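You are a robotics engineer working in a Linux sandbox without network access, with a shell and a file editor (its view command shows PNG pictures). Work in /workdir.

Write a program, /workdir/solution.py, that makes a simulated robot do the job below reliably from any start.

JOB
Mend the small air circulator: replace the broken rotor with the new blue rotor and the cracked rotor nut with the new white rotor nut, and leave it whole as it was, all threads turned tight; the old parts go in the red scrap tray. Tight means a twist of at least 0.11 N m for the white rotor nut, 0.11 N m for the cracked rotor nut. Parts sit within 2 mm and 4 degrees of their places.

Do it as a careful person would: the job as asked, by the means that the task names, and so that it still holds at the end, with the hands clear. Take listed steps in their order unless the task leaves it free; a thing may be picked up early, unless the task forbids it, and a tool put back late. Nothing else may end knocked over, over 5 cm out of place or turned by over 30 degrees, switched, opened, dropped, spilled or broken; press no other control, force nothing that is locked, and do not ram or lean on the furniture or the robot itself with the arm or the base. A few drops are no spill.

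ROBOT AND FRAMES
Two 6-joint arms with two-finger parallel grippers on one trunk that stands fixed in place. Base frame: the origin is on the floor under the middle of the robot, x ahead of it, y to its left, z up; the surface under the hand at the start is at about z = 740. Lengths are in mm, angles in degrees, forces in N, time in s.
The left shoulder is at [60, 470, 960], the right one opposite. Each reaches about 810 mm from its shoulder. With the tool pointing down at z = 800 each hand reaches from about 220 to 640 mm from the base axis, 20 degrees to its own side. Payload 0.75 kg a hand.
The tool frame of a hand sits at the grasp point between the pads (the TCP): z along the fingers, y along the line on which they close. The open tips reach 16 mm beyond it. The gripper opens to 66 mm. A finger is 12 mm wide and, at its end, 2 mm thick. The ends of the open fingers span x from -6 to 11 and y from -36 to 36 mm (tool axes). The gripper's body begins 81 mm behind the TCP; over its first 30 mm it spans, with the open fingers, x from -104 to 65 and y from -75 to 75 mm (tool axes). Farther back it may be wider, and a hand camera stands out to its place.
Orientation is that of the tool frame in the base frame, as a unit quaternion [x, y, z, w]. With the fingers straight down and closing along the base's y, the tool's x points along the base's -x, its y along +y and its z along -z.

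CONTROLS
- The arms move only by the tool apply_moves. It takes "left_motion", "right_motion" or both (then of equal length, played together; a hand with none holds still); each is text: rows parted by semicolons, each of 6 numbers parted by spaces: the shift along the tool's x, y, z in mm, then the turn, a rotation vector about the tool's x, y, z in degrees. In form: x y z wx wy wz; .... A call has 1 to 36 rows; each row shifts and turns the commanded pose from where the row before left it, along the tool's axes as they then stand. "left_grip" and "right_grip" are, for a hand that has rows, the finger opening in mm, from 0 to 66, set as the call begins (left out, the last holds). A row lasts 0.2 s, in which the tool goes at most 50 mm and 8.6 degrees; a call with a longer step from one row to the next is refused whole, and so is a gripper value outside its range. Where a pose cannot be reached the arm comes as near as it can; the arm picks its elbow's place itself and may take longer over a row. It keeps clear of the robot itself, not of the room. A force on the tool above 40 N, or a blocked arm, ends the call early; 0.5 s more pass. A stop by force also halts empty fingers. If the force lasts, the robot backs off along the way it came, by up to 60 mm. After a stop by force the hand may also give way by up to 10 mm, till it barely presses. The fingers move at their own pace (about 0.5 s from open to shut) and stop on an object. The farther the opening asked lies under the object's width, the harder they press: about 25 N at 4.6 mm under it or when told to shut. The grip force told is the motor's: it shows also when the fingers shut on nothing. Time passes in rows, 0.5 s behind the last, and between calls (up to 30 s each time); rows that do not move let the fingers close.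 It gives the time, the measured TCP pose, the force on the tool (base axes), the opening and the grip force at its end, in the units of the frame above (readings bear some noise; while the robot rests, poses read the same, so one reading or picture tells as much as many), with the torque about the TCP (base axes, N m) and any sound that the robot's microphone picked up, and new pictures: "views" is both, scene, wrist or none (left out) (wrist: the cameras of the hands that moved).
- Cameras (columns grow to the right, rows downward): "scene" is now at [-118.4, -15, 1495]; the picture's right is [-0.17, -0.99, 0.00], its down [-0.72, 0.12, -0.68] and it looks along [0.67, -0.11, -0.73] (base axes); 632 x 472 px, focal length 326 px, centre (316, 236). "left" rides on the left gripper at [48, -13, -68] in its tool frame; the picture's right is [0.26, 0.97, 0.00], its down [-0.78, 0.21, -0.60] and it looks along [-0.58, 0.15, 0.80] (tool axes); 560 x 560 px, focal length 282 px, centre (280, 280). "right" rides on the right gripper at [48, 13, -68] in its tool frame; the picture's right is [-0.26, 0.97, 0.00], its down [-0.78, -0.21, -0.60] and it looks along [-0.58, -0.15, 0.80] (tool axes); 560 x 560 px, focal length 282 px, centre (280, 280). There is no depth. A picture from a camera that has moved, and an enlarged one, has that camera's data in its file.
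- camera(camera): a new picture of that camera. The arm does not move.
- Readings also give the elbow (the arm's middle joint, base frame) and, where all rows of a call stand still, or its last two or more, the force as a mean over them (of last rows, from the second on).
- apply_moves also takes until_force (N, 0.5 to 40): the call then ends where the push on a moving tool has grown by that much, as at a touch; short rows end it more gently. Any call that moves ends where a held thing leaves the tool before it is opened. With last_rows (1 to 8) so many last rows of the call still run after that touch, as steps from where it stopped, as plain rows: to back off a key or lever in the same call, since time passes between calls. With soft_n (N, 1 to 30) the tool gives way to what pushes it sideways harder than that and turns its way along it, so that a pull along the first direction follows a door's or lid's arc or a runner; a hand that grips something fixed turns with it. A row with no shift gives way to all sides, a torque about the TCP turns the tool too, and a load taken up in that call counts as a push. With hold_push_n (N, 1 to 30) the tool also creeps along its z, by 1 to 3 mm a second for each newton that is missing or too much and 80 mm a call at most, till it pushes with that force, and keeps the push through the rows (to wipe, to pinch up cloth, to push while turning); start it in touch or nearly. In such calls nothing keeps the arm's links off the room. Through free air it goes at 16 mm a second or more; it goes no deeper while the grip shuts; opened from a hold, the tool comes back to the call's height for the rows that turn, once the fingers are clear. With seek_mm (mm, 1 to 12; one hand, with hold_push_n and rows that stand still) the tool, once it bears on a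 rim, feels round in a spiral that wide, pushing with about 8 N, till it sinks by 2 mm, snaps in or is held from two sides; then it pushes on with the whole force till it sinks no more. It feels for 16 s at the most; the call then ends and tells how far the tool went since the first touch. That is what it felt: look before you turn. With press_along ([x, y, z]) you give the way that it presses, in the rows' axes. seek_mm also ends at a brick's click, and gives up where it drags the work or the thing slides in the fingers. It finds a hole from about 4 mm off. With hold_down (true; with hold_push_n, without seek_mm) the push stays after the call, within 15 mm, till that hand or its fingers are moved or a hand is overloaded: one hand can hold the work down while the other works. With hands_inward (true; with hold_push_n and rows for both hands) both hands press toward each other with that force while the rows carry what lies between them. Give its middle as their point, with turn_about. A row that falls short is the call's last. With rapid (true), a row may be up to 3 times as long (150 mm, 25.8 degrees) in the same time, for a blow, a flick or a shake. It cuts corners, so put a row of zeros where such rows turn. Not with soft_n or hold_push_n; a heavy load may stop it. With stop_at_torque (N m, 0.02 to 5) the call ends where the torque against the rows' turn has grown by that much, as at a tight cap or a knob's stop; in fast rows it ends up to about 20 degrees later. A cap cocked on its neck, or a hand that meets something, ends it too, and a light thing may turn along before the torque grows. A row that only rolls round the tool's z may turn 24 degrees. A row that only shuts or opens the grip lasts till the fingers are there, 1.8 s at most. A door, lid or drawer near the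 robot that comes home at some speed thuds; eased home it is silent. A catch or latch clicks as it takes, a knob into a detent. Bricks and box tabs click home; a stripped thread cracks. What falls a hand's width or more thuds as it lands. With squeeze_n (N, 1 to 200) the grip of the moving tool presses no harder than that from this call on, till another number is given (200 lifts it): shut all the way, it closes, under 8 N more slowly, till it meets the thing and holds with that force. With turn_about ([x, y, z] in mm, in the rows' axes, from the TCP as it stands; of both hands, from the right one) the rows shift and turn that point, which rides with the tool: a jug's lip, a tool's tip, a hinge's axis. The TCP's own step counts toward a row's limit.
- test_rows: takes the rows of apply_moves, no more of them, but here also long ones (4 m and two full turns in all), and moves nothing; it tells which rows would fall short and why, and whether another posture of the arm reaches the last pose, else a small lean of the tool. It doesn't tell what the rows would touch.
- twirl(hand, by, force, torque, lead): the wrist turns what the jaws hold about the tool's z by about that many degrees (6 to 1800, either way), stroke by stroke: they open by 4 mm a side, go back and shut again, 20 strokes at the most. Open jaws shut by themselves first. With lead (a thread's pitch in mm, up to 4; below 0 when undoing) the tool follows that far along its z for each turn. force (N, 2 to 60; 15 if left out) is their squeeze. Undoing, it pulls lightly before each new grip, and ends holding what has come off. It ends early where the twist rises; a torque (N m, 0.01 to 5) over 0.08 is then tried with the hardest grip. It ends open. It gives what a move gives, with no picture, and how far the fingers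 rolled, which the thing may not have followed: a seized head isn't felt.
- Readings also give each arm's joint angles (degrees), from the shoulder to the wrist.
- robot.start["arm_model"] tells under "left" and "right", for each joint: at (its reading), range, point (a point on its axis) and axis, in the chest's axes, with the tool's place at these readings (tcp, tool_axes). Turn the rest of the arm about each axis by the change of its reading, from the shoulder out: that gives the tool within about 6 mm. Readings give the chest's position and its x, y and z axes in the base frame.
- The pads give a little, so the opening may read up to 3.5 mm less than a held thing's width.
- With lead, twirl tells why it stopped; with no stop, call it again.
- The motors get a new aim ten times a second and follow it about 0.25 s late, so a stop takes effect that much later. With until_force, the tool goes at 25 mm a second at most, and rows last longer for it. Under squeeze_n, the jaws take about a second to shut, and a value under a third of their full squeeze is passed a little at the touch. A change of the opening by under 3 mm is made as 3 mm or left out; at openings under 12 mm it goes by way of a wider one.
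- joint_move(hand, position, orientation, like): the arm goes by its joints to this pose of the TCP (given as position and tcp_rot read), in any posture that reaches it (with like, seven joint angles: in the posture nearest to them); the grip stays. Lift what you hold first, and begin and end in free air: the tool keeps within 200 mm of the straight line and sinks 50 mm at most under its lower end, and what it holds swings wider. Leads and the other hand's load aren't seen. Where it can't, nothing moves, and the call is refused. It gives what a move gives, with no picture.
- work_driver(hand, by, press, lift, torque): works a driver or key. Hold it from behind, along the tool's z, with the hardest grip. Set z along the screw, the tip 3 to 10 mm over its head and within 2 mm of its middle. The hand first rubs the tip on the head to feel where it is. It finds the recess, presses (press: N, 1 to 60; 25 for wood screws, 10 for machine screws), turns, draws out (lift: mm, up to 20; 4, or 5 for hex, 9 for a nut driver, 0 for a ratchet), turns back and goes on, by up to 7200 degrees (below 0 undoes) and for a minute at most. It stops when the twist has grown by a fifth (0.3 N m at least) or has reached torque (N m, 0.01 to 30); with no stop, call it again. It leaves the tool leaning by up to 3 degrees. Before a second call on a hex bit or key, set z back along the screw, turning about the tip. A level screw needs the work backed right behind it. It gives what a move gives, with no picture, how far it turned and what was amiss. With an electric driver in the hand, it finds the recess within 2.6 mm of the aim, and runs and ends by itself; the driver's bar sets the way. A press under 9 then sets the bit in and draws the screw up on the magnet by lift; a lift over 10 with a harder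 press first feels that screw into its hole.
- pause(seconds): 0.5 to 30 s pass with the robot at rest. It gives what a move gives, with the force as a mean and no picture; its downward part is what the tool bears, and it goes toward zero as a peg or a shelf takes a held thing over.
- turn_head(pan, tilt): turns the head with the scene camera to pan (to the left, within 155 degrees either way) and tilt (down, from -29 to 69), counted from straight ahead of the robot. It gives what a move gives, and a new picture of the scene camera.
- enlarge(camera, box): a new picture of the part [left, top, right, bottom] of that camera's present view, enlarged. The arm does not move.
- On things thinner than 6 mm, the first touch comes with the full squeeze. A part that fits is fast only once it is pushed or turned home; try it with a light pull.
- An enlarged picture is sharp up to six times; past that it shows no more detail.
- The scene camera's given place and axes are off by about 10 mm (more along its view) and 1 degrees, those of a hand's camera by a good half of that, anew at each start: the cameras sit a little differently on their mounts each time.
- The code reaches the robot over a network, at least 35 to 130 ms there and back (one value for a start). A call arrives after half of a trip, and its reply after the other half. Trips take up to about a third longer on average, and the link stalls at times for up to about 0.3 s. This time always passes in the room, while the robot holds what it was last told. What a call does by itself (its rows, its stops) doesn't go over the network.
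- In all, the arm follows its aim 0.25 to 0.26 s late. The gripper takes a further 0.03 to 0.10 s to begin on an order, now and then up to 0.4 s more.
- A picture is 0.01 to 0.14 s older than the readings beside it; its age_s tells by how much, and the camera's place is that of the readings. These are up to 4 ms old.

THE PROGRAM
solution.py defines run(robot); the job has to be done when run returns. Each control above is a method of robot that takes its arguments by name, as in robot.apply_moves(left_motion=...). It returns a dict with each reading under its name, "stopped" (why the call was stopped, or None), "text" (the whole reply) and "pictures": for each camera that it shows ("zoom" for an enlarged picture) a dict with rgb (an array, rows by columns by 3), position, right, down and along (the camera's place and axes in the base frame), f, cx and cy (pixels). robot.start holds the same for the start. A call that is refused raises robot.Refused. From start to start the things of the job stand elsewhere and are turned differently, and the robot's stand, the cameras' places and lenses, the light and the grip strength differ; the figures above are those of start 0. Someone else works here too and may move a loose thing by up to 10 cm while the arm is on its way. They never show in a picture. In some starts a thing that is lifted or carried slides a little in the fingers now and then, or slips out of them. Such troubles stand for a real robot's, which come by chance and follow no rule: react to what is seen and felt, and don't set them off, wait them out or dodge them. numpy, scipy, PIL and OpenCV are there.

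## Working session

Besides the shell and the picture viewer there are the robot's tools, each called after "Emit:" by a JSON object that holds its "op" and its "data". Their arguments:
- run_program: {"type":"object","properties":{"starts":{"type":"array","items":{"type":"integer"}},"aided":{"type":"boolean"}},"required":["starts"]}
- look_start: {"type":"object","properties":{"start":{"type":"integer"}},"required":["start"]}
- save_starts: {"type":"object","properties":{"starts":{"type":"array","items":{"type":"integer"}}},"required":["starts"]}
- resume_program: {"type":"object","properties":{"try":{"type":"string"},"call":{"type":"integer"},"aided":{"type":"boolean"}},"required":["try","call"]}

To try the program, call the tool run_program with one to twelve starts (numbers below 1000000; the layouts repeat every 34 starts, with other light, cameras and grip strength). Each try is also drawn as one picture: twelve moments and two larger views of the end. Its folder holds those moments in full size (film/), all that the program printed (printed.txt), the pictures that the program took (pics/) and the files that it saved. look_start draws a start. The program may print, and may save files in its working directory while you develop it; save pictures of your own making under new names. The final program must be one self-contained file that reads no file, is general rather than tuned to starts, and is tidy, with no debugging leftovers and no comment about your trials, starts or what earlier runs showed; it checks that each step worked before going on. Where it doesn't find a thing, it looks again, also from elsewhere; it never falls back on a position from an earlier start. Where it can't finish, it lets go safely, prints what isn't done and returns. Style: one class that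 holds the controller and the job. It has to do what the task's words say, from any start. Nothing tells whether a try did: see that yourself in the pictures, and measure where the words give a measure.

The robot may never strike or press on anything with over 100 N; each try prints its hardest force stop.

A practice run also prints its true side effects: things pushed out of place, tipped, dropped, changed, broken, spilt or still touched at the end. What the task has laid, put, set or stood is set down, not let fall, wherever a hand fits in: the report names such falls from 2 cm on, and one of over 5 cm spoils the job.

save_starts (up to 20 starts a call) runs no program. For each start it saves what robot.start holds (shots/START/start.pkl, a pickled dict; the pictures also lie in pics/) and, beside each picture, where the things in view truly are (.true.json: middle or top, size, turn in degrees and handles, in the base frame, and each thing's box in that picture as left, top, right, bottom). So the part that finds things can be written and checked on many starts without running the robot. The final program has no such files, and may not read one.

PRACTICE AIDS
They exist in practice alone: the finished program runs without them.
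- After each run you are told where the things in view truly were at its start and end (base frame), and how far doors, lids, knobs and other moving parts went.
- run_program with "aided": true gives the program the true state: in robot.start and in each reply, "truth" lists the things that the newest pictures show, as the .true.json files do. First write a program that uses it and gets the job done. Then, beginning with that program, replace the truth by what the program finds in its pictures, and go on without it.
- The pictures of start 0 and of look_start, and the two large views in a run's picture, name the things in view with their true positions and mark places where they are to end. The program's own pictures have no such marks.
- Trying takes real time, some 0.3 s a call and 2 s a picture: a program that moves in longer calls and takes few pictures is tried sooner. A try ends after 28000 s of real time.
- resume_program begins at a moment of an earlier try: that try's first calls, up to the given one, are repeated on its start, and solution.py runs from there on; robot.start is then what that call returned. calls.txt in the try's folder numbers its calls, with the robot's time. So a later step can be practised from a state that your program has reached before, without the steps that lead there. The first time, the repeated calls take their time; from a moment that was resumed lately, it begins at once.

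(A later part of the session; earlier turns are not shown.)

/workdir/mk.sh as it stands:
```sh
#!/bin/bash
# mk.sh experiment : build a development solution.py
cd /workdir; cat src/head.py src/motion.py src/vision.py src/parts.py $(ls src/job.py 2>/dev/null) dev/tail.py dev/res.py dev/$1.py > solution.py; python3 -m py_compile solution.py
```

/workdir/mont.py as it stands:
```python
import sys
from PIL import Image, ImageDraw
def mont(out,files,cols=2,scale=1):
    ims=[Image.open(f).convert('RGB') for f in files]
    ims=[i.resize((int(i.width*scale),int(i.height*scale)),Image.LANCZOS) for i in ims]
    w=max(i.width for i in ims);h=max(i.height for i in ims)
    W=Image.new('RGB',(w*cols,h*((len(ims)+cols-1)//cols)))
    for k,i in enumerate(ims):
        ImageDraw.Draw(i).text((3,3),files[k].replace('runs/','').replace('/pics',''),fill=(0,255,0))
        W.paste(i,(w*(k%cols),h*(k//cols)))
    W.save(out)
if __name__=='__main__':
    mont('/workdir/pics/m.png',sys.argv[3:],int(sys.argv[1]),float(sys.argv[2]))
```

```bash
cd /workdir && cat src/vision.py && cat dev/tail.py dev/res.py dev/y2.py
```

```text
    # ------------------------------------------------------------------ seeing

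    def picture(self, camera, box=None):
        """A new white-balanced picture, in which the board's grey is about one."""
        if box is None:
            shot = self.call("camera", camera=camera)["pictures"][camera]
        else:
            shot = self.call("enlarge", camera=camera, box=[int(v) for v in box])["pictures"]["zoom"]
        return self.develop(camera, shot)

    def develop(self, camera, shot):
        image = cv2.GaussianBlur(shot["rgb"].astype(np.float32), (0, 0), 0.7)
        if camera not in self.greys:
            pixels = image[::4, ::4].reshape(-1, 3)
            level = pixels.mean(1)
            pixels = pixels[(level > 60) & (level < 215)]
            tint = np.ptp(pixels, axis=1) / pixels.mean(1)
            self.greys[camera] = np.median(pixels[tint <= np.percentile(tint, 30)], axis=0)
        axes = Rotation.from_matrix(np.transpose([shot["right"], shot["down"], shot["along"]])).as_matrix()
        return SimpleNamespace(image=image / self.greys[camera], focal=shot["f"], camera=camera,
                               centre=np.array([shot["cx"], shot["cy"]]), size=np.array(image.shape[1::-1]),
                               pose=frame(shot["position"] - self.origin, axes),
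                               hidden=np.zeros(image.shape[:2], np.uint8))

    def hide(self, view, points):
        """Leave out of the view all that lies behind the hull of these points, given in the camera's frame."""
        points = np.c_[points[:, :2], np.maximum(points[:, 2], 5)]
        cv2.fillConvexPoly(view.hidden, cv2.convexHull(self.project(view, points).astype(np.int32)), 1)

    def look(self, arm, place=None):
        """A picture from the hand's camera, with its calibrated pose; round a given place, enlarged twice."""
        box = None
        if place is not None:
            ray = carry(inv(self.tool(arm) @ self.lens(arm, arm.fit)), place)
            middle = np.clip(ray[:2] / max(ray[2], 1) * 282 + 280, 140, 420).round()
            box = np.r_[middle - 140, middle + 140]
        return self.place_view(arm, self.picture(arm.name, box))

    def overview(self):
        """A picture of the whole work place from the head's camera, with its calibrated pose."""
        view = self.picture("scene", [96, 71, 536, 401])
        view.pose = view.pose @ self.head_error
        self.take_grey(view)
        return view

    def place_view(self, arm, view):
        lens = self.lens(arm, arm.fit)
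        view.pose, view.q, view.hidden = self.tool(arm) @ lens, arm.q, 0 * view.hidden
        for side in (1, -1):
            self.hide(view, carry(inv(lens), (FINGER_HULL + [0, arm.gap / 2, 0]) * [1, side, 1]))
        return view

    @staticmethod
    def project(view, points):
        """Pixels for points given in the camera's frame."""
        return points[..., :2] / np.maximum(points[..., 2:], 1) * view.focal + view.centre

    @staticmethod
    def sample(image, pixels):
        pixels = np.clip(pixels - 0.5, -9, 9999).astype(np.float32)
        colours = cv2.remap(image, pixels, None, cv2.INTER_LINEAR, borderMode=cv2.BORDER_REPLICATE)
        return np.dstack([colours, np.log((colours[..., 0] + 0.08) / (colours[..., 1] + 0.08))])

    def shown(self, view, pixels):
        """Which pixels lie in the picture and clear of the fingers."""
        inside = ((pixels > 3) & (pixels < view.size - 3)).all(-1)
        index = np.clip(pixels, 0, view.size - 1).astype(int)
        return inside & (view.hidden[index[..., 1], index[..., 0]] == 0)

    def take_grey(self, view):
        """Renew the white balance from the bare board, wherever the view shows enough of it."""
        x, y = np.meshgrid(np.arange(-165, 130, 8.0), np.arange(-290, 260, 8.0))
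        pixels = self.project(view, carry(inv(view.pose), np.dstack([x, y, 0 * x])))
        colours = self.sample(view.image, pixels)[self.shown(view, pixels) & (np.hypot(x, y) > 130), :3]
        tints = np.log(colours + 0.02) - np.log(colours + 0.02).mean(1, keepdims=True)
        colours = colours[(np.abs(tints).max(1) < 0.2) & (colours.mean(1) > 0.45)]
        if len(colours) > 150:
            grey = np.median(colours, axis=0)
            self.greys[view.camera] = self.greys[view.camera] * grey
            view.image = view.image / grey

    def level_view(self, view, centre, span, cell):
        """The view laid on a level grid around the centre: its colours, which of them are shown, and their places."""
        steps = np.arange(-int(span / cell), int(span / cell) + 1) * cell
        x, y = np.meshgrid(steps, steps)
        places = np.dstack([x, y, 0 * x]) + centre
        pixels = self.project(view, carry(inv(view.pose), places))
        return self.sample(view.image, pixels), self.shown(view, pixels), places

    def blob_map(self, view, colour, centre, radius, span, cell):
        """How well a level disc of this colour and size stands out, on a grid around the centre."""
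        margin = int(3 * radius / cell)
        colours, shown, places = self.level_view(view, centre, span + margin * cell, cell)
        score = shown * (cv2.GaussianBlur(colours @ colour, (0, 0), 0.55 * radius / cell)
                         - cv2.GaussianBlur(colours @ colour, (0, 0), 1.4 * radius / cell))
        return score[margin:-margin, margin:-margin], places[margin:-margin, margin:-margin]

    def tint_map(self, view, thing, centre, span):
        """How well a patch of the thing's tint stands out, however it may lie, on a grid around the centre."""
        colours, shown, places = self.level_view(view, centre + 0.7 * thing.height * UP, span, 2)
        red, green, blue = np.log(colours[..., :3] + 0.08).transpose(2, 0, 1)
        misses = np.dstack([red - green, blue - green, 0.6 * green]) - thing.tint
        likeness = np.exp(-(misses ** 2).sum(-1) / max(0.03, 0.1 * norm(thing.tint[:2]) ** 2))
        for pin in self.pins:
            shown &= (pin.state != "fitted") | (norm((places - self.seat_of(pin))[..., :2], axis=-1) > 24)
        return (cv2.GaussianBlur(likeness * shown, (0, 0), thing.patch / 4)
                - cv2.GaussianBlur(likeness, (0, 0), thing.patch)), places

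    def scan(self, view, thing, pose, span, turns):
        """Try a thing's outline at shifts and turns round a pose. Gives the best score and its pose."""
        steps = np.arange(-(span // thing.pitch), span // thing.pitch + 1) * thing.pitch
        shifts = np.array([[x, y, 0] for x in steps for y in steps])
        best = (-1, pose)
        for turn in turns:
            turned = pose @ upright(0, turn)
            outline = placed(turned, thing.outline(carry(inv(turned), view.pose[:3, 3])))
            outline = outline[::len(outline) // 100 + 1]
            inner, outer = (self.project(view, carry(inv(view.pose), shifts[:, None] + outline[:, :3] + side))
                            for side in (-thing.pitch * outline[:, 6:9], thing.pitch * outline[:, 6:9]))
            drops = contrast(self.sample(view.image, inner), self.sample(view.image, outer), outline[:, 9:])
            scores = (np.clip(drops / 0.25, -0.3, 1) * self.shown(view, inner) * self.shown(view, outer)).mean(1)
            scores -= abs(turn) * 2e-4
            if scores.max() > best[0]:
                best = (scores.max(), shifted(turned, shifts[scores.argmax()]))
        return best

    def find_edges(self, view, relative, outline, reach):
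        """Search across each point of the outline for the place where its colour ends."""
        points = carry(relative, outline[:, :3])
        pixels = self.project(view, points)
        tangents, outs = (self.project(view, points + 0.01 * outline[:, k:k + 3] @ relative[:3, :3].T) - pixels
                          for k in (3, 6))
        normals = np.c_[-tangents[:, 1], tangents[:, 0]] / (norm(tangents, axis=1)[:, None] + 1e-12)
        normals *= np.sign((outs * normals).sum(1))[:, None]
        offsets = np.arange(-reach - 3, reach + 3.01, 0.5)
        colours = self.sample(view.image, pixels[:, None] + normals[:, None] * offsets[:, None])
        drops = contrast(colours[:, 3:-9], colours[:, 9:-3], outline[:, None, 9:])
        falls = contrast(colours[:, :-2], colours[:, 2:], outline[:, None, 9:])
        best = (drops * (1 - 0.3 * (offsets[6:-6] / reach) ** 2)).argmax(1)
        window = best[:, None] + np.arange(2, 11)
        weights = np.maximum(np.take_along_axis(falls, window - 1, 1), 0) ** 2 + 1e-12
        found = pixels + normals * ((weights * offsets[window]).sum(1) / weights.sum(1))[:, None]
        visible = self.shown(view, pixels) & (points[:, 2] > 15)
        return found, normals, visible, visible & (drops.max(1) > 0.07) & self.shown(view, found)

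    def match(self, view, relative, shape, spread, reach, start=None, grain=1):
        """Fit a shape's pose in the camera's frame to the edges in the view.

        The spread (deviations or a covariance, in the shape's frame) tells how sure the given pose is;
        reach and grain, in pixels, how far off its edges may lie at first and in the end.
        """
        prior = inv(spread if np.ndim(spread) == 2 else np.diag(np.square(spread)))
        step = np.zeros(6) if start is None else start
        reaches = [max(grain + 1, reach * 0.65 ** k) for k in range(int(np.log(max(reach / 2, 1)) / 0.43) + 3)]
        for reach in reaches:
            outline = shape(inv(relative @ nudge(step))[:3, 3])
            found, normals, visible, good = self.find_edges(view, relative @ nudge(step), outline, reach)

            def misses(x):
                pixels = self.project(view, carry(relative @ nudge(x), outline[good, :3]))
                return ((pixels - found[good]) * normals[good]).sum(1)

            scale = max(grain / 2, reach / 5)
            for _ in range(4):
                miss, jacobian = slopes(misses, step)
                weights = 1 / (scale ** 2 + miss ** 2) / 3
                information = jacobian.T @ (jacobian * weights[:, None])
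                step = step - np.linalg.solve(information + prior, jacobian.T @ (weights * miss) + prior @ step)
        pose = relative @ nudge(step)
        miss, jacobian = slopes(lambda x: misses(step_of(nudge(step) @ nudge(x))), np.zeros(6))
        weights = 1 / (scale ** 2 + miss ** 2) / 3
        hits = int((np.abs(miss) < grain).sum())
        return SimpleNamespace(pose=pose, hits=hits, share=hits / max(visible.sum(), 1), odds=step @ prior @ step,
                               information=jacobian.T @ (jacobian * weights[:, None]),
                               gradient=jacobian.T @ (weights * miss))

    # ------------------------------------------------------------------ calibrating

    def seen_from(self, arm, q, fit):
        """The work frame in the camera's frame; without joint angles, the tool's frame in it."""
        lens = self.lens(arm, fit)
        return inv(lens if q is None else self.tool(arm, q, fit) @ lens)

    def expected(self, arm, q):
        """What seen_from gives with the present calibration, and the covariance of that."""
        relative = self.seen_from(arm, q, arm.fit)
        jacobian = slopes(lambda fit: step_of(inv(relative) @ self.seen_from(arm, q, fit)), arm.fit)[1]
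        return relative, jacobian @ arm.doubt @ jacobian.T + self.view_noise(relative, q)

    @staticmethod
    def view_noise(relative, q):
        """The scatter that no calibration explains, as a covariance in the seen frame."""
        if q is None:
            return np.diag(np.square([0.4, 0.4, 0.4, 0.4, 0.4, 0.4]))
        ahead = relative.copy()
        ahead[2, 3] -= 80
        jacobian = slopes(lambda x: step_of(inv(ahead) @ nudge(x) @ ahead), np.zeros(6))[1]
        return jacobian @ np.diag(VIEW_NOISE ** 2) @ jacobian.T

    def learn(self, arm, q, result):
        """Add a matched view to the arm's calibration, and fit the calibration to all views."""
        damping = inv(np.eye(6) + result.information @ self.view_noise(result.pose, q))
        arm.views.append((q, inv(result.pose), damping @ result.information, damping @ result.gradient))
        for _ in range(2):
            information, gradient = np.diag(FIT_SPREAD ** -2), arm.fit / FIT_SPREAD ** 2
            for q, back, weight, pull in arm.views:
                miss, jacobian = slopes(lambda fit: step_of(back @ self.seen_from(arm, q, fit)), arm.fit)
                information = information + jacobian.T @ weight @ jacobian
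                gradient = gradient + jacobian.T @ (weight @ miss + pull)
            arm.doubt = inv(information)
            arm.fit = arm.fit - arm.doubt @ gradient

    def sight_fingers(self, arm, view):
        """Find the camera's place on the hand from the outline of the open fingers. Tells whether it did."""
        outline = np.vstack([
            edge(*(ends + [0, arm.gap / 2, 0]) * [1, side, 1], np.multiply(out, [1, side, 1]), DARK, count)
            for ends, out, count in zip(FINGER_EDGES, ([1, 1, 0], [0, -1, 1], [-1, -1, 0]), (20, 6, 30))
            for side in (1, -1)])
        shade = SimpleNamespace(**vars(view))
        shade.image, shade.hidden = np.clip(view.image, 0.35, 0.8), 0 * view.hidden
        relative, spread = self.expected(arm, None)
        result = max((self.match(shade, relative, lambda eye: outline, spread, reach) for reach in (60, 35, 15)),
                     key=lambda result: result.hits - 2 * result.odds)
        if result.share > 0.75:
            self.learn(arm, None, result)
            self.place_view(arm, view)
        return result.share > 0.75

    def sight_scene(self, arm, view, share):
        """Match the closed fan and the board in a view from the hand, and learn from it if this share of them fits."""
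        relative, spread = self.expected(arm, view.q)
        view.pose = inv(relative)
        marks = self.scene_outline(view.pose[:3, 3])[::5, :3]
        marks = marks[self.shown(view, self.project(view, carry(relative, marks)))]
        if len(marks) < 6:
            return False
        jacobian = slopes(lambda x: self.project(view, carry(relative @ nudge(x), marks)).ravel(), np.zeros(6))[1]
        blur = np.sqrt(np.percentile(((jacobian @ spread) * jacobian).sum(1), 80))
        start = self.first_guess(view, relative, spread) if blur > 3 and len(arm.views) < 3 else None
        result = self.match(view, relative, self.scene_outline, 2 * spread, np.clip(3 * blur, 5, 12), start)
        if result.hits < 40 or result.share < share or result.odds > 25:
            return False
        self.learn(arm, view.q, result)
        return True

    @staticmethod
    def scene_outline(eye):
        """The edges of the board, the empty pin holders and the closed fan."""
        (x0, y0), (x1, y1) = BOARD
        rim = ring(104.2 * UP, 82, WHITE, 120)
        return np.vstack([
            edge([x1, y0, 0], [x1, y1, 0], [1, 0, 0], DARK, 75), edge([x0, y0, 0], [x1, y0, 0], [0, -1, 0], DARK, 33),
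            edge([x0, y1, 0], [x1, y1, 0], [0, 1, 0], DARK, 33), rim[np.abs(rim[:, 0]) > 14],
< truncated lines 254-282 >
...head's camera and put the work frame there."""
        self.call("turn_head", pan=-8, tilt=50)
        view = self.picture("scene", [96, 71, 536, 401])
        middle = np.array([480, -130, BOARD_HEIGHT]) - self.origin
        maps = [self.blob_map(view, colour, centre + middle, radius, 280, 3)
                for colour, centre, radius in self.coloured_marks()]
        score = np.prod([np.clip(score, 0, 0.4) for score, _ in maps], axis=0)
        best = np.unravel_index(score.argmax(), score.shape)
        if score[best] < 0.08 ** 3:
            raise Setback("the fan isn't seen")
        shift = maps[0][1][best] * [1, 1, 0]
        self.origin, view.pose = self.origin + shift, shifted(view.pose, -shift)
        result = self.match(view, inv(view.pose), self.scene_outline, [6, 6, 12, 1.2, 1.2, 1.2], 10)
        if result.share < 0.4:
            raise Setback("the fan's board isn't seen")
        self.head_error = inv(result.pose @ view.pose)

    def calibrate(self, arm, outlooks):
        """Look at the scene from these outlooks; a doubtful view waits till the clear ones have been learnt."""
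        doubtful, fingers = [], False
        for place, turn, lean, distance in outlooks:
            self.travel(arm, self.outlook(arm, place, turn, lean, distance), grip=66)
            view = self.look(arm, place if distance < 80 else None)
            if distance >= 80:
                self.take_grey(view)
                fingers = fingers or self.sight_fingers(arm, view)
            if not self.sight_scene(arm, view, 0.72):
                doubtful.append(view)
        if not fingers or sum(not self.sight_scene(arm, view, 0.5) for view in doubtful) > 0.4 * len(outlooks):
            arm.fit, arm.doubt, arm.views = np.zeros(18), np.diag(FIT_SPREAD ** 2), []
            raise Setback("the %s hand's camera doesn't see the fan as expected" % arm.name)

    def outlook(self, arm, place, turn, lean, distance):
        """A pose that points at the place from a distance, shifted and leaning as far as the reach needs."""
        azimuth = self.azimuth(arm, place)
        for extra in np.arange(60) * np.sign(norm(place - self.mount(arm)[:3, 3]) - 400):
            pose = aim(place - 3 * extra * along(azimuth), azimuth + turn, lean + extra / 2 * (abs(turn) < 90))
            pose = pose @ frame(-distance * UP)
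            if self.joints_for(arm, pose) is not None:
                break
        return pose


import pickle, sys, time, traceback, os
np.set_printoptions(precision=1,suppress=True,linewidth=200)
class Logged:
    def __init__(self, robot):
        self._r=robot; self.start=robot.start; self.Refused=robot.Refused
        self.log=[('start',{},self._strip(robot.start),None)]; self.tag=None; self.base=0
    def _strip(self,r):
        d=dict(r)
        if d.get('pictures'): d['pictures']={c:{k:v for k,v in p.items() if k!='rgb'} for c,p in d['pictures'].items()}
        return d
    def n(self): return self.base+len(self.log)-1
    def __getattr__(self,n):
        f=getattr(self._r,n)
        def g(**k):
            r=f(**k); self.log.append((n,k,self._strip(r),self.tag))
            if r.get('stopped'): print('  STOP',self.n(),n,r['stopped'][:110])
            snd=[l for l in r.get('text','').split('\n') if 'sound' in l.lower() or 'heard' in l.lower()]
            if snd: print('  SOUND',self.n(),r.get('heard'))
            return r
        return g
    def save(self): pickle.dump(self.log,open('log.pkl','wb'))
def things(s): return [s.fan,s.tray,*s.parts]
def dump(s,name='state'):
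    T=things(s)
    d=dict(head=s.head_error,origin=s.origin,greys=s.greys,true0=s.true0,n=s.robot.n(),arms=[{k:v for k,v in vars(a).items() if k!='held'}|{'held':[i for i,t in enumerate(T) if t is a.held]} for a in s.arms],
           things=[{k:v for k,v in vars(t).items() if k in('pose','state','level','proud','refuted','in_hand','lean','latched','seen','shaken','width')} for t in T])
    pickle.dump(d,open(name+'.pkl','wb'));print('== dump',name,'call',s.robot.n(),'t',s.now['t'])
def load(s,f):
    d=pickle.load(open('/workdir/runs/'+f+'.pkl','rb'));T=things(s);s.origin,s.greys,s.true0=d['origin'],d['greys'],d['true0']
    s.head_error=d.get('head',np.eye(4))
    if s.robot: s.robot.base=d['n']
    for t,x in zip(T,d['things']): vars(t).update(x)
    for a,x in zip(s.arms,d['arms']): vars(a).update(x);a.wound=x.get('wound',0);a.friction=x.get('friction',FRICTION.copy());a.held=T[x['held'][0]] if x['held'] else None
TN={'guard':'front guard',"fan's rim":'small fan body','fan':'small fan body','scrap tray':'red scrap tray'}
def truth(s,name,near=None):
    L=[(np.r_[t['centre'][:2],t['foot_top_z'][0]]-s.true0,t['yaw'],t['tilt']) for t in s.robot.log[-1][2].get('truth',[]) if t['name']==TN.get(name,name) and 'centre' in t]
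    if near is not None: L=sorted(L,key=lambda x:norm(x[0]-near))[:1]
    return ' '.join('%s y%d t%d'%(p.round().astype(int).tolist(),y+90,t) for p,y,t in L)
def tr(s,*names):
    s.call('camera',camera='scene');return ' | '.join(n+' '+truth(s,n) for n in names)
def ps(P): return '%s y%.1f t%.1f'%(P[:3,3],turn_of(P),np.degrees(np.arccos(min(1,P[2,2]))))
def st(s,a,p=np.zeros(3)):
    return '%d pt %s lag %s F %s Mz %.2f gap %.1f'%(s.robot.n(),carry(s.tool(a),p),a.command-s.aim_for(a,a.q),np.array(s.now[a.name+'_wrist_force']),s.now[a.name+'_ft_torque'][2],a.gap)
def overlay(s,V,part,P):
    ims=[]
    for v in V:
        im=np.clip(v.image*s.greys[v.camera],0,255)[...,::-1].astype(np.uint8).copy();R=inv(v.pose)@P
        for u in s.project(v,carry(R,part.outline(inv(R)[:3,3])[:,:3])):
            if abs(u).max()<2000: cv2.circle(im,(int(u[0]),int(u[1])),1,(0,255,0) if s.shown(v,u) else (0,0,255),-1)
        ims.append(cv2.resize(im,(560,560),interpolation=cv2.INTER_AREA))
    return np.hstack(ims)
def spy(s,verbose=True):
    last={};M=Mender
    def match(view,relative,shape,*a,**k):
        r=M.match(s,view,relative,shape,*a,**k);last.update(r=r,view=view,shape=shape,rs=last.get('rs',[])[-3:]+[r]);return r
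    def show():
        r=last['r'];return 'h%d s%.2f o%.0f'%(r.hits,r.share,r.odds)
    def save(tag):
        v,r=last['view'],last['r'];im=np.clip(v.image*s.greys[v.camera],0,255)[...,::-1].astype(np.uint8).copy()
        for u in s.project(v,carry(r.pose,last['shape'](inv(r.pose)[:3,3])[:,:3])):
            if abs(u).max()<2000: cv2.circle(im,(int(u[0]),int(u[1])),1,(0,255,0) if s.shown(v,u) else (0,0,255),-1)
        cv2.imwrite('o_%03d_%s.jpg'%(s.robot.n(),tag.replace(' ','_')),im)
        raw=np.clip(v.image*s.greys[v.camera],0,255)[...,::-1].round().astype(np.uint8)
        pickle.dump(dict(view={k:x for k,x in vars(v).items() if k not in('image','hidden')},png=cv2.imencode('.png',raw)[1],hid=cv2.imencode('.png',v.hidden)[1],grey=s.greys[v.camera],tag=tag,pose=r.pose,before=last.get('before')),open('o_%03d.pkl'%s.robot.n(),'wb'))
    def locate(view,thing,span):
        last['before']=dict(pose=thing.pose,level=thing.level,span=span,states=[p.state for p in s.parts])
        ok=M.locate(s,view,thing,span)
        save(thing.name)
        print('  ',s.robot.n(),'loc' if ok else 'NOLOC',thing.name,show(),ps(view.pose@last['r'].pose),'T',truth(s,thing.name,(s.fan if thing is s.rim else thing).pose[:3,3]));return ok
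    def measure_hold(arm):
        p=arm.held;b=p.in_hand;last['before']=dict(in_hand=b,lens=s.lens(arm,arm.fit),states=[p.state for p in s.parts]);ok=M.measure_hold(s,arm);save('held '+p.name)
        print('  ',s.robot.n(),'hold' if ok else 'NOHOLD',p.name,show(),'d',step_of(p.in_hand@inv(b))[3:],p.in_hand[:3,3]-b[:3,3],ps(s.tool(arm)@p.in_hand),'T',truth(s,p.name,(s.tool(arm)@p.in_hand)[:3,3]));return ok
    def sight_scene(arm,view,share):
        last['before']=None;ok=M.sight_scene(s,arm,view,share);save('cal');print('%s%d/%.2f'%('' if ok else 'NO',last['r'].hits,last['r'].share),end=' ');return ok
    def search(t):
        M.search(s,t);print('   search',t.name,ps(t.pose),'T',truth(s,t.name))
    def plan(arm,part,places,leans=range(0,51,5)):
        return M.plan(s,arm,part,places,leans)
    def approach(arm,part,heading,lean,roll=0):
        print('  ',s.robot.n(),'approach',arm.name,part.name,'hd %.0f lean %d roll %d'%(heading,lean,roll));return M.approach(s,arm,part,heading,lean,roll)
    def shut_on(arm,part):
        try: M.shut_on(s,arm,part)
        finally:
            if part.state!='fitted' or 'nut' not in part.name or VERBOSE: print('   shut',st(s,arm,FINGERTIP if part is s.rim else s.pinch(part)))
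    def creep(arm,point,goal,push=0,sticky=1):
        r=M.creep(s,arm,point,goal,push,sticky)
        if sys._getframe(1).f_code.co_name=='lower': lows.append('%.1f/%.1f'%(carry(s.tool(arm),point)[2],s.now[arm.name+'_wrist_force'][2]))
        elif sys._getframe(1).f_code.co_name!='settle': print('  ',s.robot.n(),'creep',goal,push,'err',carry(s.tool(arm),point)-goal,'Fz',s.now[arm.name+'_wrist_force'][2])
        else: errs.append(carry(s.tool(arm),point)-goal)
        return r
    errs=[];lows=[]
    def lower(arm,point,level,force):
        lows.clear();a=carry(s.tool(arm),point);r=M.lower(s,arm,point,level,force)
        print('  ',s.robot.n(),'lower',a,'to %.1f/%d:'%(level[2],force),*lows,carry(s.tool(arm),point)[:2]);return r
    def settle(arm,point,goal,slack,*a):
        errs.clear();e0=carry(s.tool(arm),point)-goal;r=M.settle(s,arm,point,goal,slack,*a)
        if slack<.6: print('   settle',e0,len(errs),*errs[-2:],'fr',(arm.friction*100).astype(int))
        return r
    def twist(nut,end,push=0,pace=21):
        start=-s.right.q[5];r=M.twist(s,nut,end,push,pace)
        if s.right.gap<30 and abs(end-start)<12 and s.now['right_ft_torque'][2]<np.median(s.twists+[.08])+.1: print('%.2f'%s.now['right_ft_torque'][2],end=' ')
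        elif s.right.gap<30 or nut is s.guard and not s.right.held: print('   tw',s.robot.n(),'%.0f'%(end-start),'p%.1f'%nut.proud,carry(s.tool(s.right),s.pinch(nut))-nut.pose[:3,3],'Mz',s.now['right_ft_torque'][2],'j6 %.2f'%((s.right.command-s.right.q)[5]),tr(s,nut.name,'fan') if VERBOSE and 'white' in nut.name else '')
        return r
    def let_go(part):
        M.let_go(s,part)
        if part in s.pins: print('   letgo',st(s,s.right,s.pinch(part)),tr(s,'fan','guard','guard pin'))
    def tint_map(view,t,centre,span):
        r=M.tint_map(s,view,t,centre,span)
        if sys._getframe(1).f_code.co_name=='check_tray': print('   tint',t.name,'%.2f'%r[0].max(),r[1].reshape(-1,3)[r[0].argmax()],'T',truth(s,t.name))
        return r
    def land(arm,heading,offset=0):
        lows.clear();last.pop('hang',None);P=[];az=s.azimuth(arm,s.fan.pose[:3,3]);part=arm.held
        try:
            for p in M.land(s,arm,heading,offset):
                P.append(np.r_[spin(-az*UP)@p,1.6*turn_of(inv(s.fan.pose)@s.tool(arm)@part.in_hand)*(heading is None)]);yield p
        finally:
            if P:
                P=np.array(P);k=np.abs(P[:,2]-.3).argmin()
                print('  ',s.robot.n(),'land',part.name,offset if np.any(offset) else '','n%d z0 %.0f at'%(len(P),P[0,2]),P[k],'end',P[-1],'F%.0f'%s.now[arm.name+'_wrist_force'][2],*lows[-2:])
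    def pin_patches():
        r=M.pin_patches(s);T=s.robot.log[-1][2].get('truth',[])
        P=sorted([t for t in T if t['name']=='guard pin' and 'centre' in t],key=lambda t:t['centre'][1])
        h=last.setdefault('hang',r)
        if h is not r: lows.append('<%s A%s z%s T%s>'%((100*(np.abs(r-h)>.25).sum((1,2))/((r+h>0).sum((1,2))+1)).astype(int),(h>0).sum((1,2))//4,s.pin_depths(),[(int(t['centre'][2]-749-112),t['tilt']) for t in P]))
        return r
    def lose(arm):
        print('   LOSE',arm.held.name,ps(s.tool(arm)@arm.held.in_hand));M.lose(s,arm)
    def look_round(place,part):
        V=M.look_round(s,place,part);T=[t for t in s.robot.log[-1][2].get('truth',[]) if t['name']==TN.get(part.name,part.name)]
        last['V']=V;last['fits']=[]
        pickle.dump(dict(views=[dict(view={k:x for k,x in vars(v).items() if k not in('image','hidden')},png=cv2.imencode('.png',np.clip(v.image*s.greys[v.camera],0,255)[...,::-1].round().astype(np.uint8))[1],hid=cv2.imencode('.png',v.hidden)[1],grey=s.greys[v.camera]) for v in V],
            place=place,part=s.parts.index(part),truth=T,true0=s.true0,fan=s.fan.pose,states=[p.state for p in s.parts]),open('x_%03d.pkl'%s.robot.n(),'wb'))
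        return V
    def match_views(views,part,pose):
        r=M.match_views(s,views,part,pose);last['fits'].append(r);return r
    def examine(part):
        last['fits']=[]
        try: return M.examine(s,part)
        finally:
            if last['fits']:
                sh,P=max(last['fits'],key=lambda f:f[0]);cv2.imwrite('x_%03d.jpg'%s.robot.n(),overlay(s,last['V'],part,P))
                print('  ',s.robot.n(),'examine',part.name,'s%.2f'%sh,'mid',carry(P,part.height/2*UP),'t%.0f'%tilt_of(P),'T',[((t['centre']-s.true0).round().tolist(),t['tilt']) for t in s.robot.log[-1][2].get('truth',[]) if t['name']==TN.get(part.name,part.name)])
    def plan_fallen(part):
        r=M.plan_fallen(s,part)
        if not r: return r
        a,l,P=r;print('   planfallen',a.name,'rel',l,'tool tilt %.0f'%(180-tilt_of(P)),'q',s.joints_for(a,P).round(),'room %.0f'%s.clearance(a,part,P));return a,l,P
    for f in (look_round,match_views,examine,plan_fallen,land,pin_patches,tint_map,let_go,lose,match,locate,measure_hold,sight_scene,search,approach,shut_on,creep,twist,settle,lower): setattr(s,f.__name__,f)
VERBOSE=False
def go(s,first=0,last=99,park=1):
    for k,(name,step) in list(enumerate(s.steps()))[first:last]:
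        print('##',k,name);s.stepno=k
        def noisy():
            try: step()
            except Setback as e:
                print('  SETBACK',s.robot.n(),[(p.name,p.state,ps(p.pose),truth(s,p.name)) for p in s.parts if 0 and p.state=='missing' or p.name in str(e) and 'slipped' in str(e)]);raise
        if not s.attempt(name,noisy): print('GAVE UP');return 1
        dump(s,'s%02d'%(k+1))
    for a in s.arms*park: s.park(a)
def run(robot):
    r=Logged(robot); out=sys.stdout; sys.stdout=open('out.txt','w',buffering=1); t0=time.time()
    try:
        s=Mender(r);spy(s);s.true0=np.array([[*t['centre'][:2],749] for t in s.now.get('truth',[]) if t['name']=='small fan body']+[[0,0,749]])[0]
        main(s)
    except Exception: traceback.print_exc(file=sys.stdout)
    finally: print('real time',round(time.time()-t0),'cpu',round(time.process_time()));r.save(); sys.stdout.close(); sys.stdout=out
import glob
def resume(s):
    """find the dump that matches this moment"""
    if s.now['t']<1: return 0
    L=[]
    for f in sorted(glob.glob('/workdir/runs/*/s[01]*.pkl'))[::-1]:
        d=pickle.load(open(f,'rb'));L.append((abs(d['arms'][1]['q']-s.right.q).max()+abs(d['arms'][0]['q']-s.left.q).max(),len(L),f))
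    e,_,f=min(L);print('resumed',f[14:],e)
    if e>2: raise Exception('no dump')
    load(s,f[14:-4]);s.mid='_r' in f[-12:];return int(f[-6:-4])
def main(s):
    go(s,resume(s),LAST)
LAST=99;VERBOSE=False
```

```bash
cd /workdir && cat src/parts.py | sed -n 1,260p; cat runs/112_start442/printed.txt
```

```text
    # ------------------------------------------------------------------ the things

    @staticmethod
    def make_thing(name, outline, pitch, state="fixed", seat=None, level=0, turns=(0,), grain=1.0, **sizes):
        """A thing that can be found by its outline, searched in steps of its pitch and at these turns.

        A loose thing also has a radius, a height, and a tint (log of red and of blue over green, and of brightness)
        on a patch of some radius, centred at the height of its core. A part is gripped across its width, at the
        height of its grip or deeper by its room, with its axis at the pinch along the pads. It has a seat in the fan,
        enters that from the height of its entry, and has found its way once it is in by its bite.
        """
        return SimpleNamespace(name=name, outline=outline, pitch=pitch, state=state, seat=seat, level=level,
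                               turns=turns, grain=grain, pose=frame(level * UP), proud=0, lean=0, refuted=[],
                               seen=state != "missing", shaken=False, **sizes)

    def make_parts(self):
        make = self.make_thing
        nut = dict(pitch=2.5, seat=100 * UP, grain=3, radius=14, height=18, width=24.2, grip=5, entry=10, bite=1.8,
                   pinch=0, room=2.5, core=9, patch=12)
        rotor = dict(pitch=4, seat=72 * UP, turns=range(-36, 36, 6), radius=63, height=28, width=30.8, grip=18,
                     entry=38, bite=4, pinch=1.5, room=0.6, core=12, patch=40)
        self.fan = make("fan", self.fan_outline, 2, radius=101)
        self.rim = make("fan's rim", self.round_outline, 2, grain=2, radius=101, width=6, pinch=3)
        self.lugs = make("lugs", self.lug_outline, 1.5)
        self.tray = make("scrap tray", tray_outline, 8, "missing", turns=range(-90, 90, 6), grain=2.5, radius=85,
                         height=8, patch=90, tint=(0.65, -0.09, -0.07))
        self.pins = [make("guard pin", partial(silhouette, PIN, RED), 1.5, "fitted", lug + 93 * UP, grain=1.5,
                          radius=9, height=25, width=14.3, grip=16.5, entry=11, bite=5.5, pinch=0.5, core=17,
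                          patch=8, tint=(0.46, -0.68, 0), latched=True)
                     for lug in LUGS]
        self.guard = make("guard", self.guard_outline, 3, "fitted", 94 * UP, turns=range(-90, 90, 3),
                          radius=101, height=42, width=40.7, grip=33, entry=7, bite=4.2, pinch=3, room=3, core=38,
                          patch=24, tint=(-0.32, 0, 0.08))
        self.old_nut = make("cracked rotor nut", lambda eye: self.nut_outline(self.old_nut, RED, eye), state="fitted",
                            tint=(0.35, -0.32, -0.17), **nut)
        self.new_nut = make("white rotor nut", lambda eye: self.nut_outline(self.new_nut, WHITE, eye), state="missing",
                            tint=(0.02, -0.05, 0.41), **nut)
        self.old_rotor = make("broken rotor", partial(rotor_outline, YELLOW), state="fitted",
                              tint=(0.12, -0.46, 0.2), **rotor)
        self.new_rotor = make("blue rotor", partial(rotor_outline, BLUE), state="missing",
                              tint=(-0.37, 0.27, 0.15), **rotor)
        self.parts = [*self.pins, self.guard, self.old_nut, self.old_rotor, self.new_nut, self.new_rotor]
        self.follow_fan()

    def fan_outline(self, eye):
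        if self.guard.state != "fitted":
            return np.vstack([rim_outline(100, 2.9, 102), ring(100 * UP, 74.9, DARK, 60)])
        rows = rim_outline(104.2, 3.35)
        for pin, lug in zip(self.pins, LUGS):
            if pin.state == "fitted":
                head = far_side(ring(lug + 115.9 * UP, 8.5, ORANGE, 40), eye)
                rows = np.vstack([rows[norm((rows[:, :3] - lug)[:, :2], axis=1) > 13], head])
        return rows

    def round_outline(self, eye):
        """What the fan shows at any turn."""
        if self.guard.state != "fitted":
            return np.vstack([ring(100 * UP, 82, WHITE, 120), ring(100 * UP, 74.9, DARK, 60)])
        return np.vstack([ring(104.2 * UP, 82, WHITE, 120), far_side(ring(134.2 * UP, 20.9, TEAL, 48), eye)])

    def lug_outline(self, eye):
        rows = self.fan_outline(eye)
        return rows[norm(rows[:, :2], axis=1) > 83]

    def guard_outline(self, eye):
        """The hub, and for the turn the pins or bare lugs. Pins hang straight in the held guard, else they may lean."""
        held = self.guard.state == "held"
        bare = [pin.state != "fitted" for pin in self.pins]
        rows = [far_side(ring(40.2 * UP, 20.9, TEAL, 60 if held or any(bare) else 180), eye)]
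        rim = rim_outline(10.2, 3.35)
        for empty, lug in zip(bare, LUGS):
            if empty:
                for side in (1, -1):
                    flank = [10 * side, 0, 10.2]
                    rows.append(edge(0.92 * lug + flank, 1.07 * lug + flank, [side, 0, 0], WHITE, 8))
            else:
                foot = lug - 0.8 * held * UP
                rows.append(placed(frame(foot), silhouette(PIN[3:], RED, eye - foot))[::1 if held else 2])
                rim = rim[norm((rim[:, :3] - lug)[:, :2], axis=1) > 13]
        return np.vstack(rows + [rim] * (held or any(bare)))

    @staticmethod
    def nut_outline(nut, colour, eye):
        """In the hand's shade a nut's own colour doesn't stand out."""
        return silhouette(NUT, ANY if nut.state == "held" else colour, eye)

    def seat_of(self, part):
        """Where a part's foot belongs: in the fan, or for a pin in the guard, wherever that stands."""
        if part in self.pins and self.guard.state == "loose":
            return carry(self.guard.pose, part.seat - self.guard.seat)
        return carry(self.fan.pose, part.seat)

    def follow_fan(self):
        for part in self.parts:
            if part.state == "fitted":
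                part.pose, part.level = self.fan.pose @ frame(part.seat + part.proud * UP), part.seat[2] + part.proud

    def locate(self, view, thing, span):
        """Measure a standing thing within span of where it is believed to be. Tells whether it is there."""
        body = self.fan if thing is self.rim else thing
        pose = upright(np.r_[body.pose[:2, 3], body.level], turn_of(body.pose))
        pose = self.scan(view, thing, pose, span, thing.turns)[1]
        relative = inv(view.pose) @ pose
        distance = norm(carry(relative, thing.outline(inv(relative)[:3, 3])[:, :3]), axis=1).mean()
        doubt = 8 if thing.shaken else 1 if view.camera == "right" else 3
        turn = 4 if len(thing.turns) > 1 else 1.5 if thing is self.fan else 0.01
        result = self.match(view, relative, thing.outline, [4, 4, 0.8 * doubt, 0.3 * doubt, 0.3 * doubt, turn],
                            max(4, 1.5 * thing.pitch * view.focal / distance), grain=thing.grain)
        found = result.hits >= 15 and result.share > 0.55 and result.odds < 25
        if found:
            body.pose = view.pose @ result.pose
        if body is self.fan:
            self.follow_fan()
        return found

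    def sight(self, arm, thing, span=10):
        """Take a picture from the hand and locate the thing in it."""
        view = self.look(arm, thing.pose[:3, 3] + 10 * UP if thing.radius < 20 else None)
        if arm.held:
            relative = inv(self.lens(arm, arm.fit)) @ arm.held.in_hand
            self.hide(view, carry(relative, arm.held.outline(inv(relative)[:3, 3])[:, :3]))
        return self.locate(view, thing, span)

    def confirm(self, arm, thing, span=14):
        if not self.sight(arm, thing, span):
            raise Setback("the %s isn't seen where it should be" % thing.name)

    def survey(self):
        """Measure the fan from above its middle: its place by the rim, then its turn by the lugs."""
        arm, fan = self.right, self.fan
        self.park(self.left)
        for _ in range(4):
            heading = turn_of(fan.pose)
            pose = aim(fan.pose[:3, 3] + 8 * along(heading), heading)
            self.travel(arm, self.raised(arm, pose, self.safe_height()), grip=66)
            view = self.look(arm)
            if self.locate(view, self.rim, 60):
                score, fan.pose = self.scan(view, self.lugs, fan.pose, 0, np.arange(-60, 110) - heading)
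                if score > (0.35 if abs(turn_of(fan.pose) - heading) < 4 else 0.7) and self.locate(view, fan, 2):
                    return
        raise Setback("the fan isn't seen where it should be")

    def measure_hold(self, arm):
        """Measure how the held part sits in the fingers. Tells whether it was seen."""
        part = arm.held
        view = self.look(arm, carry(self.tool(arm), self.pinch(part)) if part.radius < 20 else None)
        pinch = inv(part.in_hand) @ frame(self.pinch(part))
        jacobian = slopes(lambda x: step_of(pinch @ nudge(x) @ inv(pinch)), np.zeros(6))[1]
        spread = jacobian @ np.diag(np.square([2, 0.5, 2, 0.7, 3, 3 if part.radius > 20 else 1])) @ jacobian.T
        relative = inv(self.lens(arm, arm.fit)) @ part.in_hand
        starts = [(2, 0), (5, 0), (10, 0)] + [(4, turn) for turn in (-3, 3) if part is self.guard]
        result = max((self.match(view, relative, part.outline, spread * reach / 2, reach * view.focal / 110,
                                 np.eye(6)[5] * turn, part.grain) for reach, turn in starts),
                     key=lambda result: result.hits - result.odds)
        seen = result.hits >= 15 and result.share > 0.6
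        if seen:
            part.in_hand = self.lens(arm, arm.fit) @ result.pose
        return seen

    def lose(self, arm):
        """The held part is gone from the fingers: expect it below them. A falling guard may throw its pins out."""
        part, arm.held = arm.held, None
        for thing in [part] + self.pins * (part is self.guard):
            thing.state, thing.pose = "fallen", frame(self.tool(arm)[:3, 3] * [1, 1, 0])
        raise Setback("the %s slipped out of the fingers" % part.name)

    def search(self, thing):
        """Look for a missing thing with the head and from a hand where it last was; then from the hands all over."""
        places = [thing.pose[:3, 3] * [1, 1, 0]] if thing.seen else []
        if len(thing.refuted) > 1:
            places += [np.array([x, y, 0.0]) for y in (-380, -130, 100, 330) for x in (-110, 30)]
        views = []
        for place in places:
            for arm in sorted(self.arms, key=lambda arm: norm(place - self.mount(arm)[:3, 3])):
                if arm.views and not arm.held:
                    self.park(self.other(arm))
                    self.travel(arm, self.outlook(arm, place, 0, 0, 220), grip=66)
                    views.append(self.look(arm))
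                    break
        for arm in self.arms:
            self.park(arm)
        score, place, view = max((self.likeliest(view, thing) for view in views + [self.overview()]),
                                 key=lambda find: find[0])
        if score < (0.07 if thing.state == "fallen" else 0.15):
            thing.refuted.append(self.fan.pose[:2, 3])
            raise Setback("the %s isn't seen" % thing.name)
        thing.state, thing.level, thing.seen = "loose", self.floor(place), True
        guess = upright(np.r_[place, thing.level], turn_of(thing.pose))
        score, pose = self.scan(view, thing, guess, thing.patch, thing.turns)
        thing.pose = pose if score > 0.3 else guess

    def likeliest(self, view, thing):
        """The best score for the thing's tint in the view, with its place and the view."""
        for x, y, radius, top in self.bulk(self.guard if thing in self.pins else thing):
            hull = np.vstack([ring([x, y, 0], 0.8 * radius, ANY), ring([x, y, top], radius + 2, ANY)])
            self.hide(view, carry(inv(view.pose), hull[:, :3]))
        score, places = self.tint_map(view, thing, -30 * along(90), 560)
        places = places[..., :2]
        on_board = ((BOARD[0] + 12 < places) & (places < BOARD[1] - 12)).all(-1)
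        near = thing.seen & (norm(places - thing.pose[:2, 3], axis=-1) < 130)
        likely = on_board | (thing in (self.guard, *self.pins))
        score *= (np.abs(places[..., 0]) < 220) * (0.2 + 0.4 * near + 0.4 * likely)
        for place in thing.refuted[1:]:
            score *= norm(places - place, axis=-1) > 15
        best = np.unravel_index(score.argmax(), score.shape)
        return score[best] / (1 if thing.seen else 0.6), places[best], view

    def examine(self, part):
        """Look for a fallen part, in the fan or round it. Tells whether it was seen how it lies."""
        place = self.fan.pose[:3, 3] + 80 * UP
        if len(part.refuted) != (0 if norm((part.pose[:3, 3] - place)[:2]) < 100 else 2):
            with suppress(Setback):
                self.search(part)
                place = part.pose[:3, 3] + part.height * UP
        part.state = "fallen"
        for _ in range(2):
            views, aimed = self.look_round(place, part), place
            place = self.middle_of(views, part, aimed)
            if norm(place - aimed) < 45:
                break
        for lift in (0, 1, -1):
            share, pose = self.lie_of(views, part, place + 5 * lift * part.pitch * UP)
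            if share > 0.5:
                part.pose, part.level, part.refuted = pose, self.floor(pose[:3, 3]), []
                return True
        part.refuted.append(part.pose[:2, 3])
        return False

    def look_round(self, place, part):
        """Views of a place from three sides, from the nearer hand."""
        arm = min(self.arms, key=lambda arm: norm(place - self.mount(arm)[:3, 3]))
        self.park(self.other(arm))
        middle, views = np.r_[place[0], max(place[1], WALL + 200), place[2]], []
        for turn in (-95, 0, 95):
            distance = max(110 + part.radius, self.safe_height() - place[2])
            self.travel(arm, self.outlook(arm, middle, turn, 16, distance), grip=66)
            views.append(self.look(arm, place if part.radius < 20 else None))
        return views

    def lie_of(self, views, part, place):
        """Try a part at all tilts round this place. Gives the best share of its outline that fits, and that pose."""
        tilts = range(0, 181 if part.radius < 20 else 76, 15)
        poses = [frame(place, spin(tilt * along(way))) @ frame(-part.core * UP)
                 for tilt in tilts for way in np.linspace(0, 360, int(2.5 + 23 * np.sin(np.radians(tilt))))[1:]]
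        turns = part.turns[::len(part.turns) // 13 + 1]
        scans = [[self.scan(view, part, pose, 3 * part.pitch, turns) for view in views] for pose in poses]
        scans.sort(key=lambda finds: -sum(score for score, _ in finds))
        return max((self.match_views(views, part, pose) for finds in scans[:5] for _, pose in finds),
                   key=lambda find: find[0])

    def middle_of(self, views, part, near):
        """The point near a place at which these views agree best on the part's tint."""
        finds = []
        for height in range(-10 - int(0.7 * part.height), 150, 4):
            maps = [self.tint_map(view, part, np.r_[near[:2], height], 90 + part.patch) for view in views]
            score, places = np.mean([score for score, _ in maps], axis=0), maps[0][1]
            in_fan = norm((places - self.fan.pose[:3, 3])[..., :2], axis=-1) < 50
            score *= ~in_fan | (places[..., 2] > 30 + 2 * part.core)
            finds.append((score.max(), places.reshape(-1, 3)[score.argmax()]))
While screwing the white nut on tight: the white rotor nut isn't seen sitting in its place.
While screwing the white nut on tight: the white rotor nut isn't seen sitting in its place.
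While screwing the white nut on tight: the white rotor nut isn't seen sitting in its place.
While screwing the white nut on tight: the white rotor nut isn't seen sitting in its place.
The air circulator is mended.
```

```bash
cd /workdir && cp -r src src_v19 && for r in runs/107_* runs/111_*; do awk '/^## 5/{f=1} /^## 6/{f=0} f' $r/out.txt | grep -i "loc white" | tail -1 | cut -c1-140 | sed "s|^|$(basename $r) |"; done; ./mk.sh y2
```

```text
107_start400    647 loc white rotor nut h50 s0.75 o2 [ -9.8 -10.9 101.2] y0.7 t0.0 T [-9, -11, 100] y-23 t0
107_start401    639 loc white rotor nut h54 s0.81 o2 [ -1.4   0.4 101.3] y0.3 t0.0 T [-1, 0, 100] y177 t0
107_start402    564 loc white rotor nut h55 s0.82 o0 [ -1.   -0.5 100.3] y-0.9 t0.0 T [-1, -1, 100] y23 t0
107_start403    558 loc white rotor nut h54 s0.81 o3 [ -1.7  -1.2 101.4] y0.8 t0.0 T [-1, -2, 100] y192 t0
107_start404    632 loc white rotor nut h56 s0.84 o2 [ -8.4  -2.8 101.3] y0.8 t0.0 T [-8, -4, 100] y166 t0
107_start405    634 loc white rotor nut h54 s0.81 o0 [ -3.9  -2.1 100.3] y0.7 t0.0 T [-4, -2, 100] y-50 t0
107_start406    573 loc white rotor nut h58 s0.87 o0 [ -3.2  -1.4 100.4] y-1.4 t0.1 T [-3, -1, 100] y96 t0
107_start407    595 loc white rotor nut h41 s0.61 o1 [ -3.2  -0.5 100.9] y-0.1 t0.0 T [-3, -1, 100] y187 t0
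107_start408    529 loc white rotor nut h56 s0.85 o1 [ -1.6  -0.7 101. ] y-2.4 t0.0 T [-1, -1, 100] y104 t0
107_start409    568 loc white rotor nut h42 s0.63 o2 [ -4.2  -1.5 101.3] y-0.8 t0.0 T [-3, -2, 100] y-61 t0
107_start410    562 loc white rotor nut h57 s0.86 o0 [ -1.7  -0.9 100.7] y-1.3 t0.0 T [-1, -1, 100] y241 t0
107_start411    543 loc white rotor nut h51 s0.76 o1 [ -0.8  -1.  100.9] y-1.7 t0.0 T [0, -1, 100] y-27 t0
111_start424    583 loc white rotor nut h54 s0.82 o2 [ -2.4  -0.7 101.3] y-0.2 t0.0 T [-1, -1, 100] y244 t0
111_start425    647 loc white rotor nut h48 s0.72 o1 [-10.7  -6.  101. ] y-0.9 t0.0 T [-10, -6, 100] y187 t0
111_start426    589 loc white rotor nut h51 s0.77 o1 [ -0.1  -0.2 101. ] y0.1 t0.1 T [0, 0, 100] y57 t0
111_start427    595 loc white rotor nut h52 s0.78 o1 [ -1.5  -0.8 100.9] y-0.7 t0.0 T [-1, -1, 100] y113 t0
111_start428    556 loc white rotor nut h52 s0.79 o0 [ -1.9   0.3 100.5] y-0.9 t0.1 T [-2, 0, 100] y-53 t0
111_start429    564 loc white rotor nut h51 s0.76 o0 [  0.3  -1.  100.4] y-0.7 t0.1 T [1, -1, 100] y60 t0
111_start430    586 loc white rotor nut h56 s0.84 o0 [ -2.7  -0.9 100.4] y1.4 t0.1 T [-2, -1, 100] y237 t0
111_start431    531 loc white rotor nut h56 s0.84 o0 [  1.2  -0.5 100.2] y-1.7 t0.1 T [1, -1, 100] y19 t0
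111_start432    594 loc white rotor nut h47 s0.70 o1 [ -1.4  -0.1 101. ] y0.9 t0.0 T [-1, 0, 100] y129 t0
111_start433    625 loc white rotor nut h57 s0.85 o1 [ -4.2  -1.9 100.9] y2.9 t0.0 T [-4, -2, 100] y-71 t0
111_start434    578 loc white rotor nut h45 s0.68 o0 [ -8.7  -5.3 100.3] y0.9 t0.0 T [-9, -5, 100] y-23 t0
111_start435    577 loc white rotor nut h50 s0.75 o1 [ -3.   -0.4 100.7] y1.8 t0.1 T [-2, 0, 100] y186 t0
```

Emit:
{"op": "run_program", "data": {"starts": [442], "aided": true}}

```text
start 442: the program ran to its end; ended at 1023 s after 635 calls; force stops 0; side effects: none; picture: runs/115_start442/film.png
truly, at the start (base frame, mm): blue rotor middle [520.0, -61.0, 763.0], turned -90.0 degrees; front guard middle [470.0, -235.0, 864.0], turned -90.0 degrees; white rotor nut middle [326.0, -233.0, 758.0], turned 18.0 degrees; guard pin middle [470.0, -143.0, 854.0], turned -90.0 degrees; guard pin middle [470.0, -327.0, 854.0], turned -90.0 degrees; broken rotor middle [463.0, -238.0, 835.0], turned -90.0 degrees; cracked rotor nut middle [470.0, -235.0, 858.0], turned -90.0 degrees; red scrap tray top [450.0, 119.0, 753.0], turned -90.0 degrees; red scrap tray middle [450.0, 119.0, 760.0], turned -90.0 degrees; small fan body middle [470.0, -235.0, 804.0], turned -90.0 degrees; fan parts board middle [450.0, -170.0, 750.0], turned -90.0 degrees; small air circulator leaflet middle [754.0, -249.0, 873.0], turned -91.0 degrees
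truly, at the end (base frame, mm): blue rotor middle [469.0, -238.0, 835.0], turned -104.0 degrees; front guard middle [470.0, -234.0, 864.0], turned -91.0 degrees; white rotor nut middle [470.0, -235.0, 858.0], turned 17.0 degrees; guard pin middle [471.0, -143.0, 854.0], turned -101.0 degrees; guard pin middle [469.0, -327.0, 854.0], turned -83.0 degrees; broken rotor middle [472.0, 108.0, 767.0], turned -37.0 degrees; cracked rotor nut middle [376.0, 112.0, 762.0], turned 97.0 degrees; red scrap tray top [450.0, 119.0, 753.0], turned -90.0 degrees; small fan body middle [470.0, -235.0, 804.0], turned -91.0 degrees; fan parts board middle [450.0, -170.0, 750.0], turned -90.0 degrees
```

```bash
cd /workdir && r=runs/115_start442; awk '/^## 5/{f=1} /^## 6/{f=0} f' $r/out.txt | grep -i "loc white\|SETBACK" | cut -c1-140; ls $r/o_*white*
```

```text
   376 loc white rotor nut h52 s0.78 o0 [-144.1    1.8   -0.3] y0.0 t0.0 T [-144, 2, 0] y108 t0
   433 loc white rotor nut h54 s0.81 o1 [  1.1   0.3 106.8] y-0.2 t0.0 T [0, 0, 106] y74 t0
   533 loc white rotor nut h51 s0.77 o1 [ -0.6  -0.3 100.8] y-0.6 t0.1 T [0, 0, 100] y107 t0
runs/115_start442/o_376_white_rotor_nut.jpg
runs/115_start442/o_387_held_white_rotor_nut.jpg
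runs/115_start442/o_433_white_rotor_nut.jpg
runs/115_start442/o_533_white_rotor_nut.jpg
```

```bash
cd /workdir && python3 mont.py 4 0.7 runs/115_start442/o_533_white_rotor_nut.jpg runs/112_start442/pics/609_zoom.png runs/107_start407/o_595_white_rotor_nut.jpg runs/107_start409/o_568_white_rotor_nut.jpg
```

```text
(no output)
```

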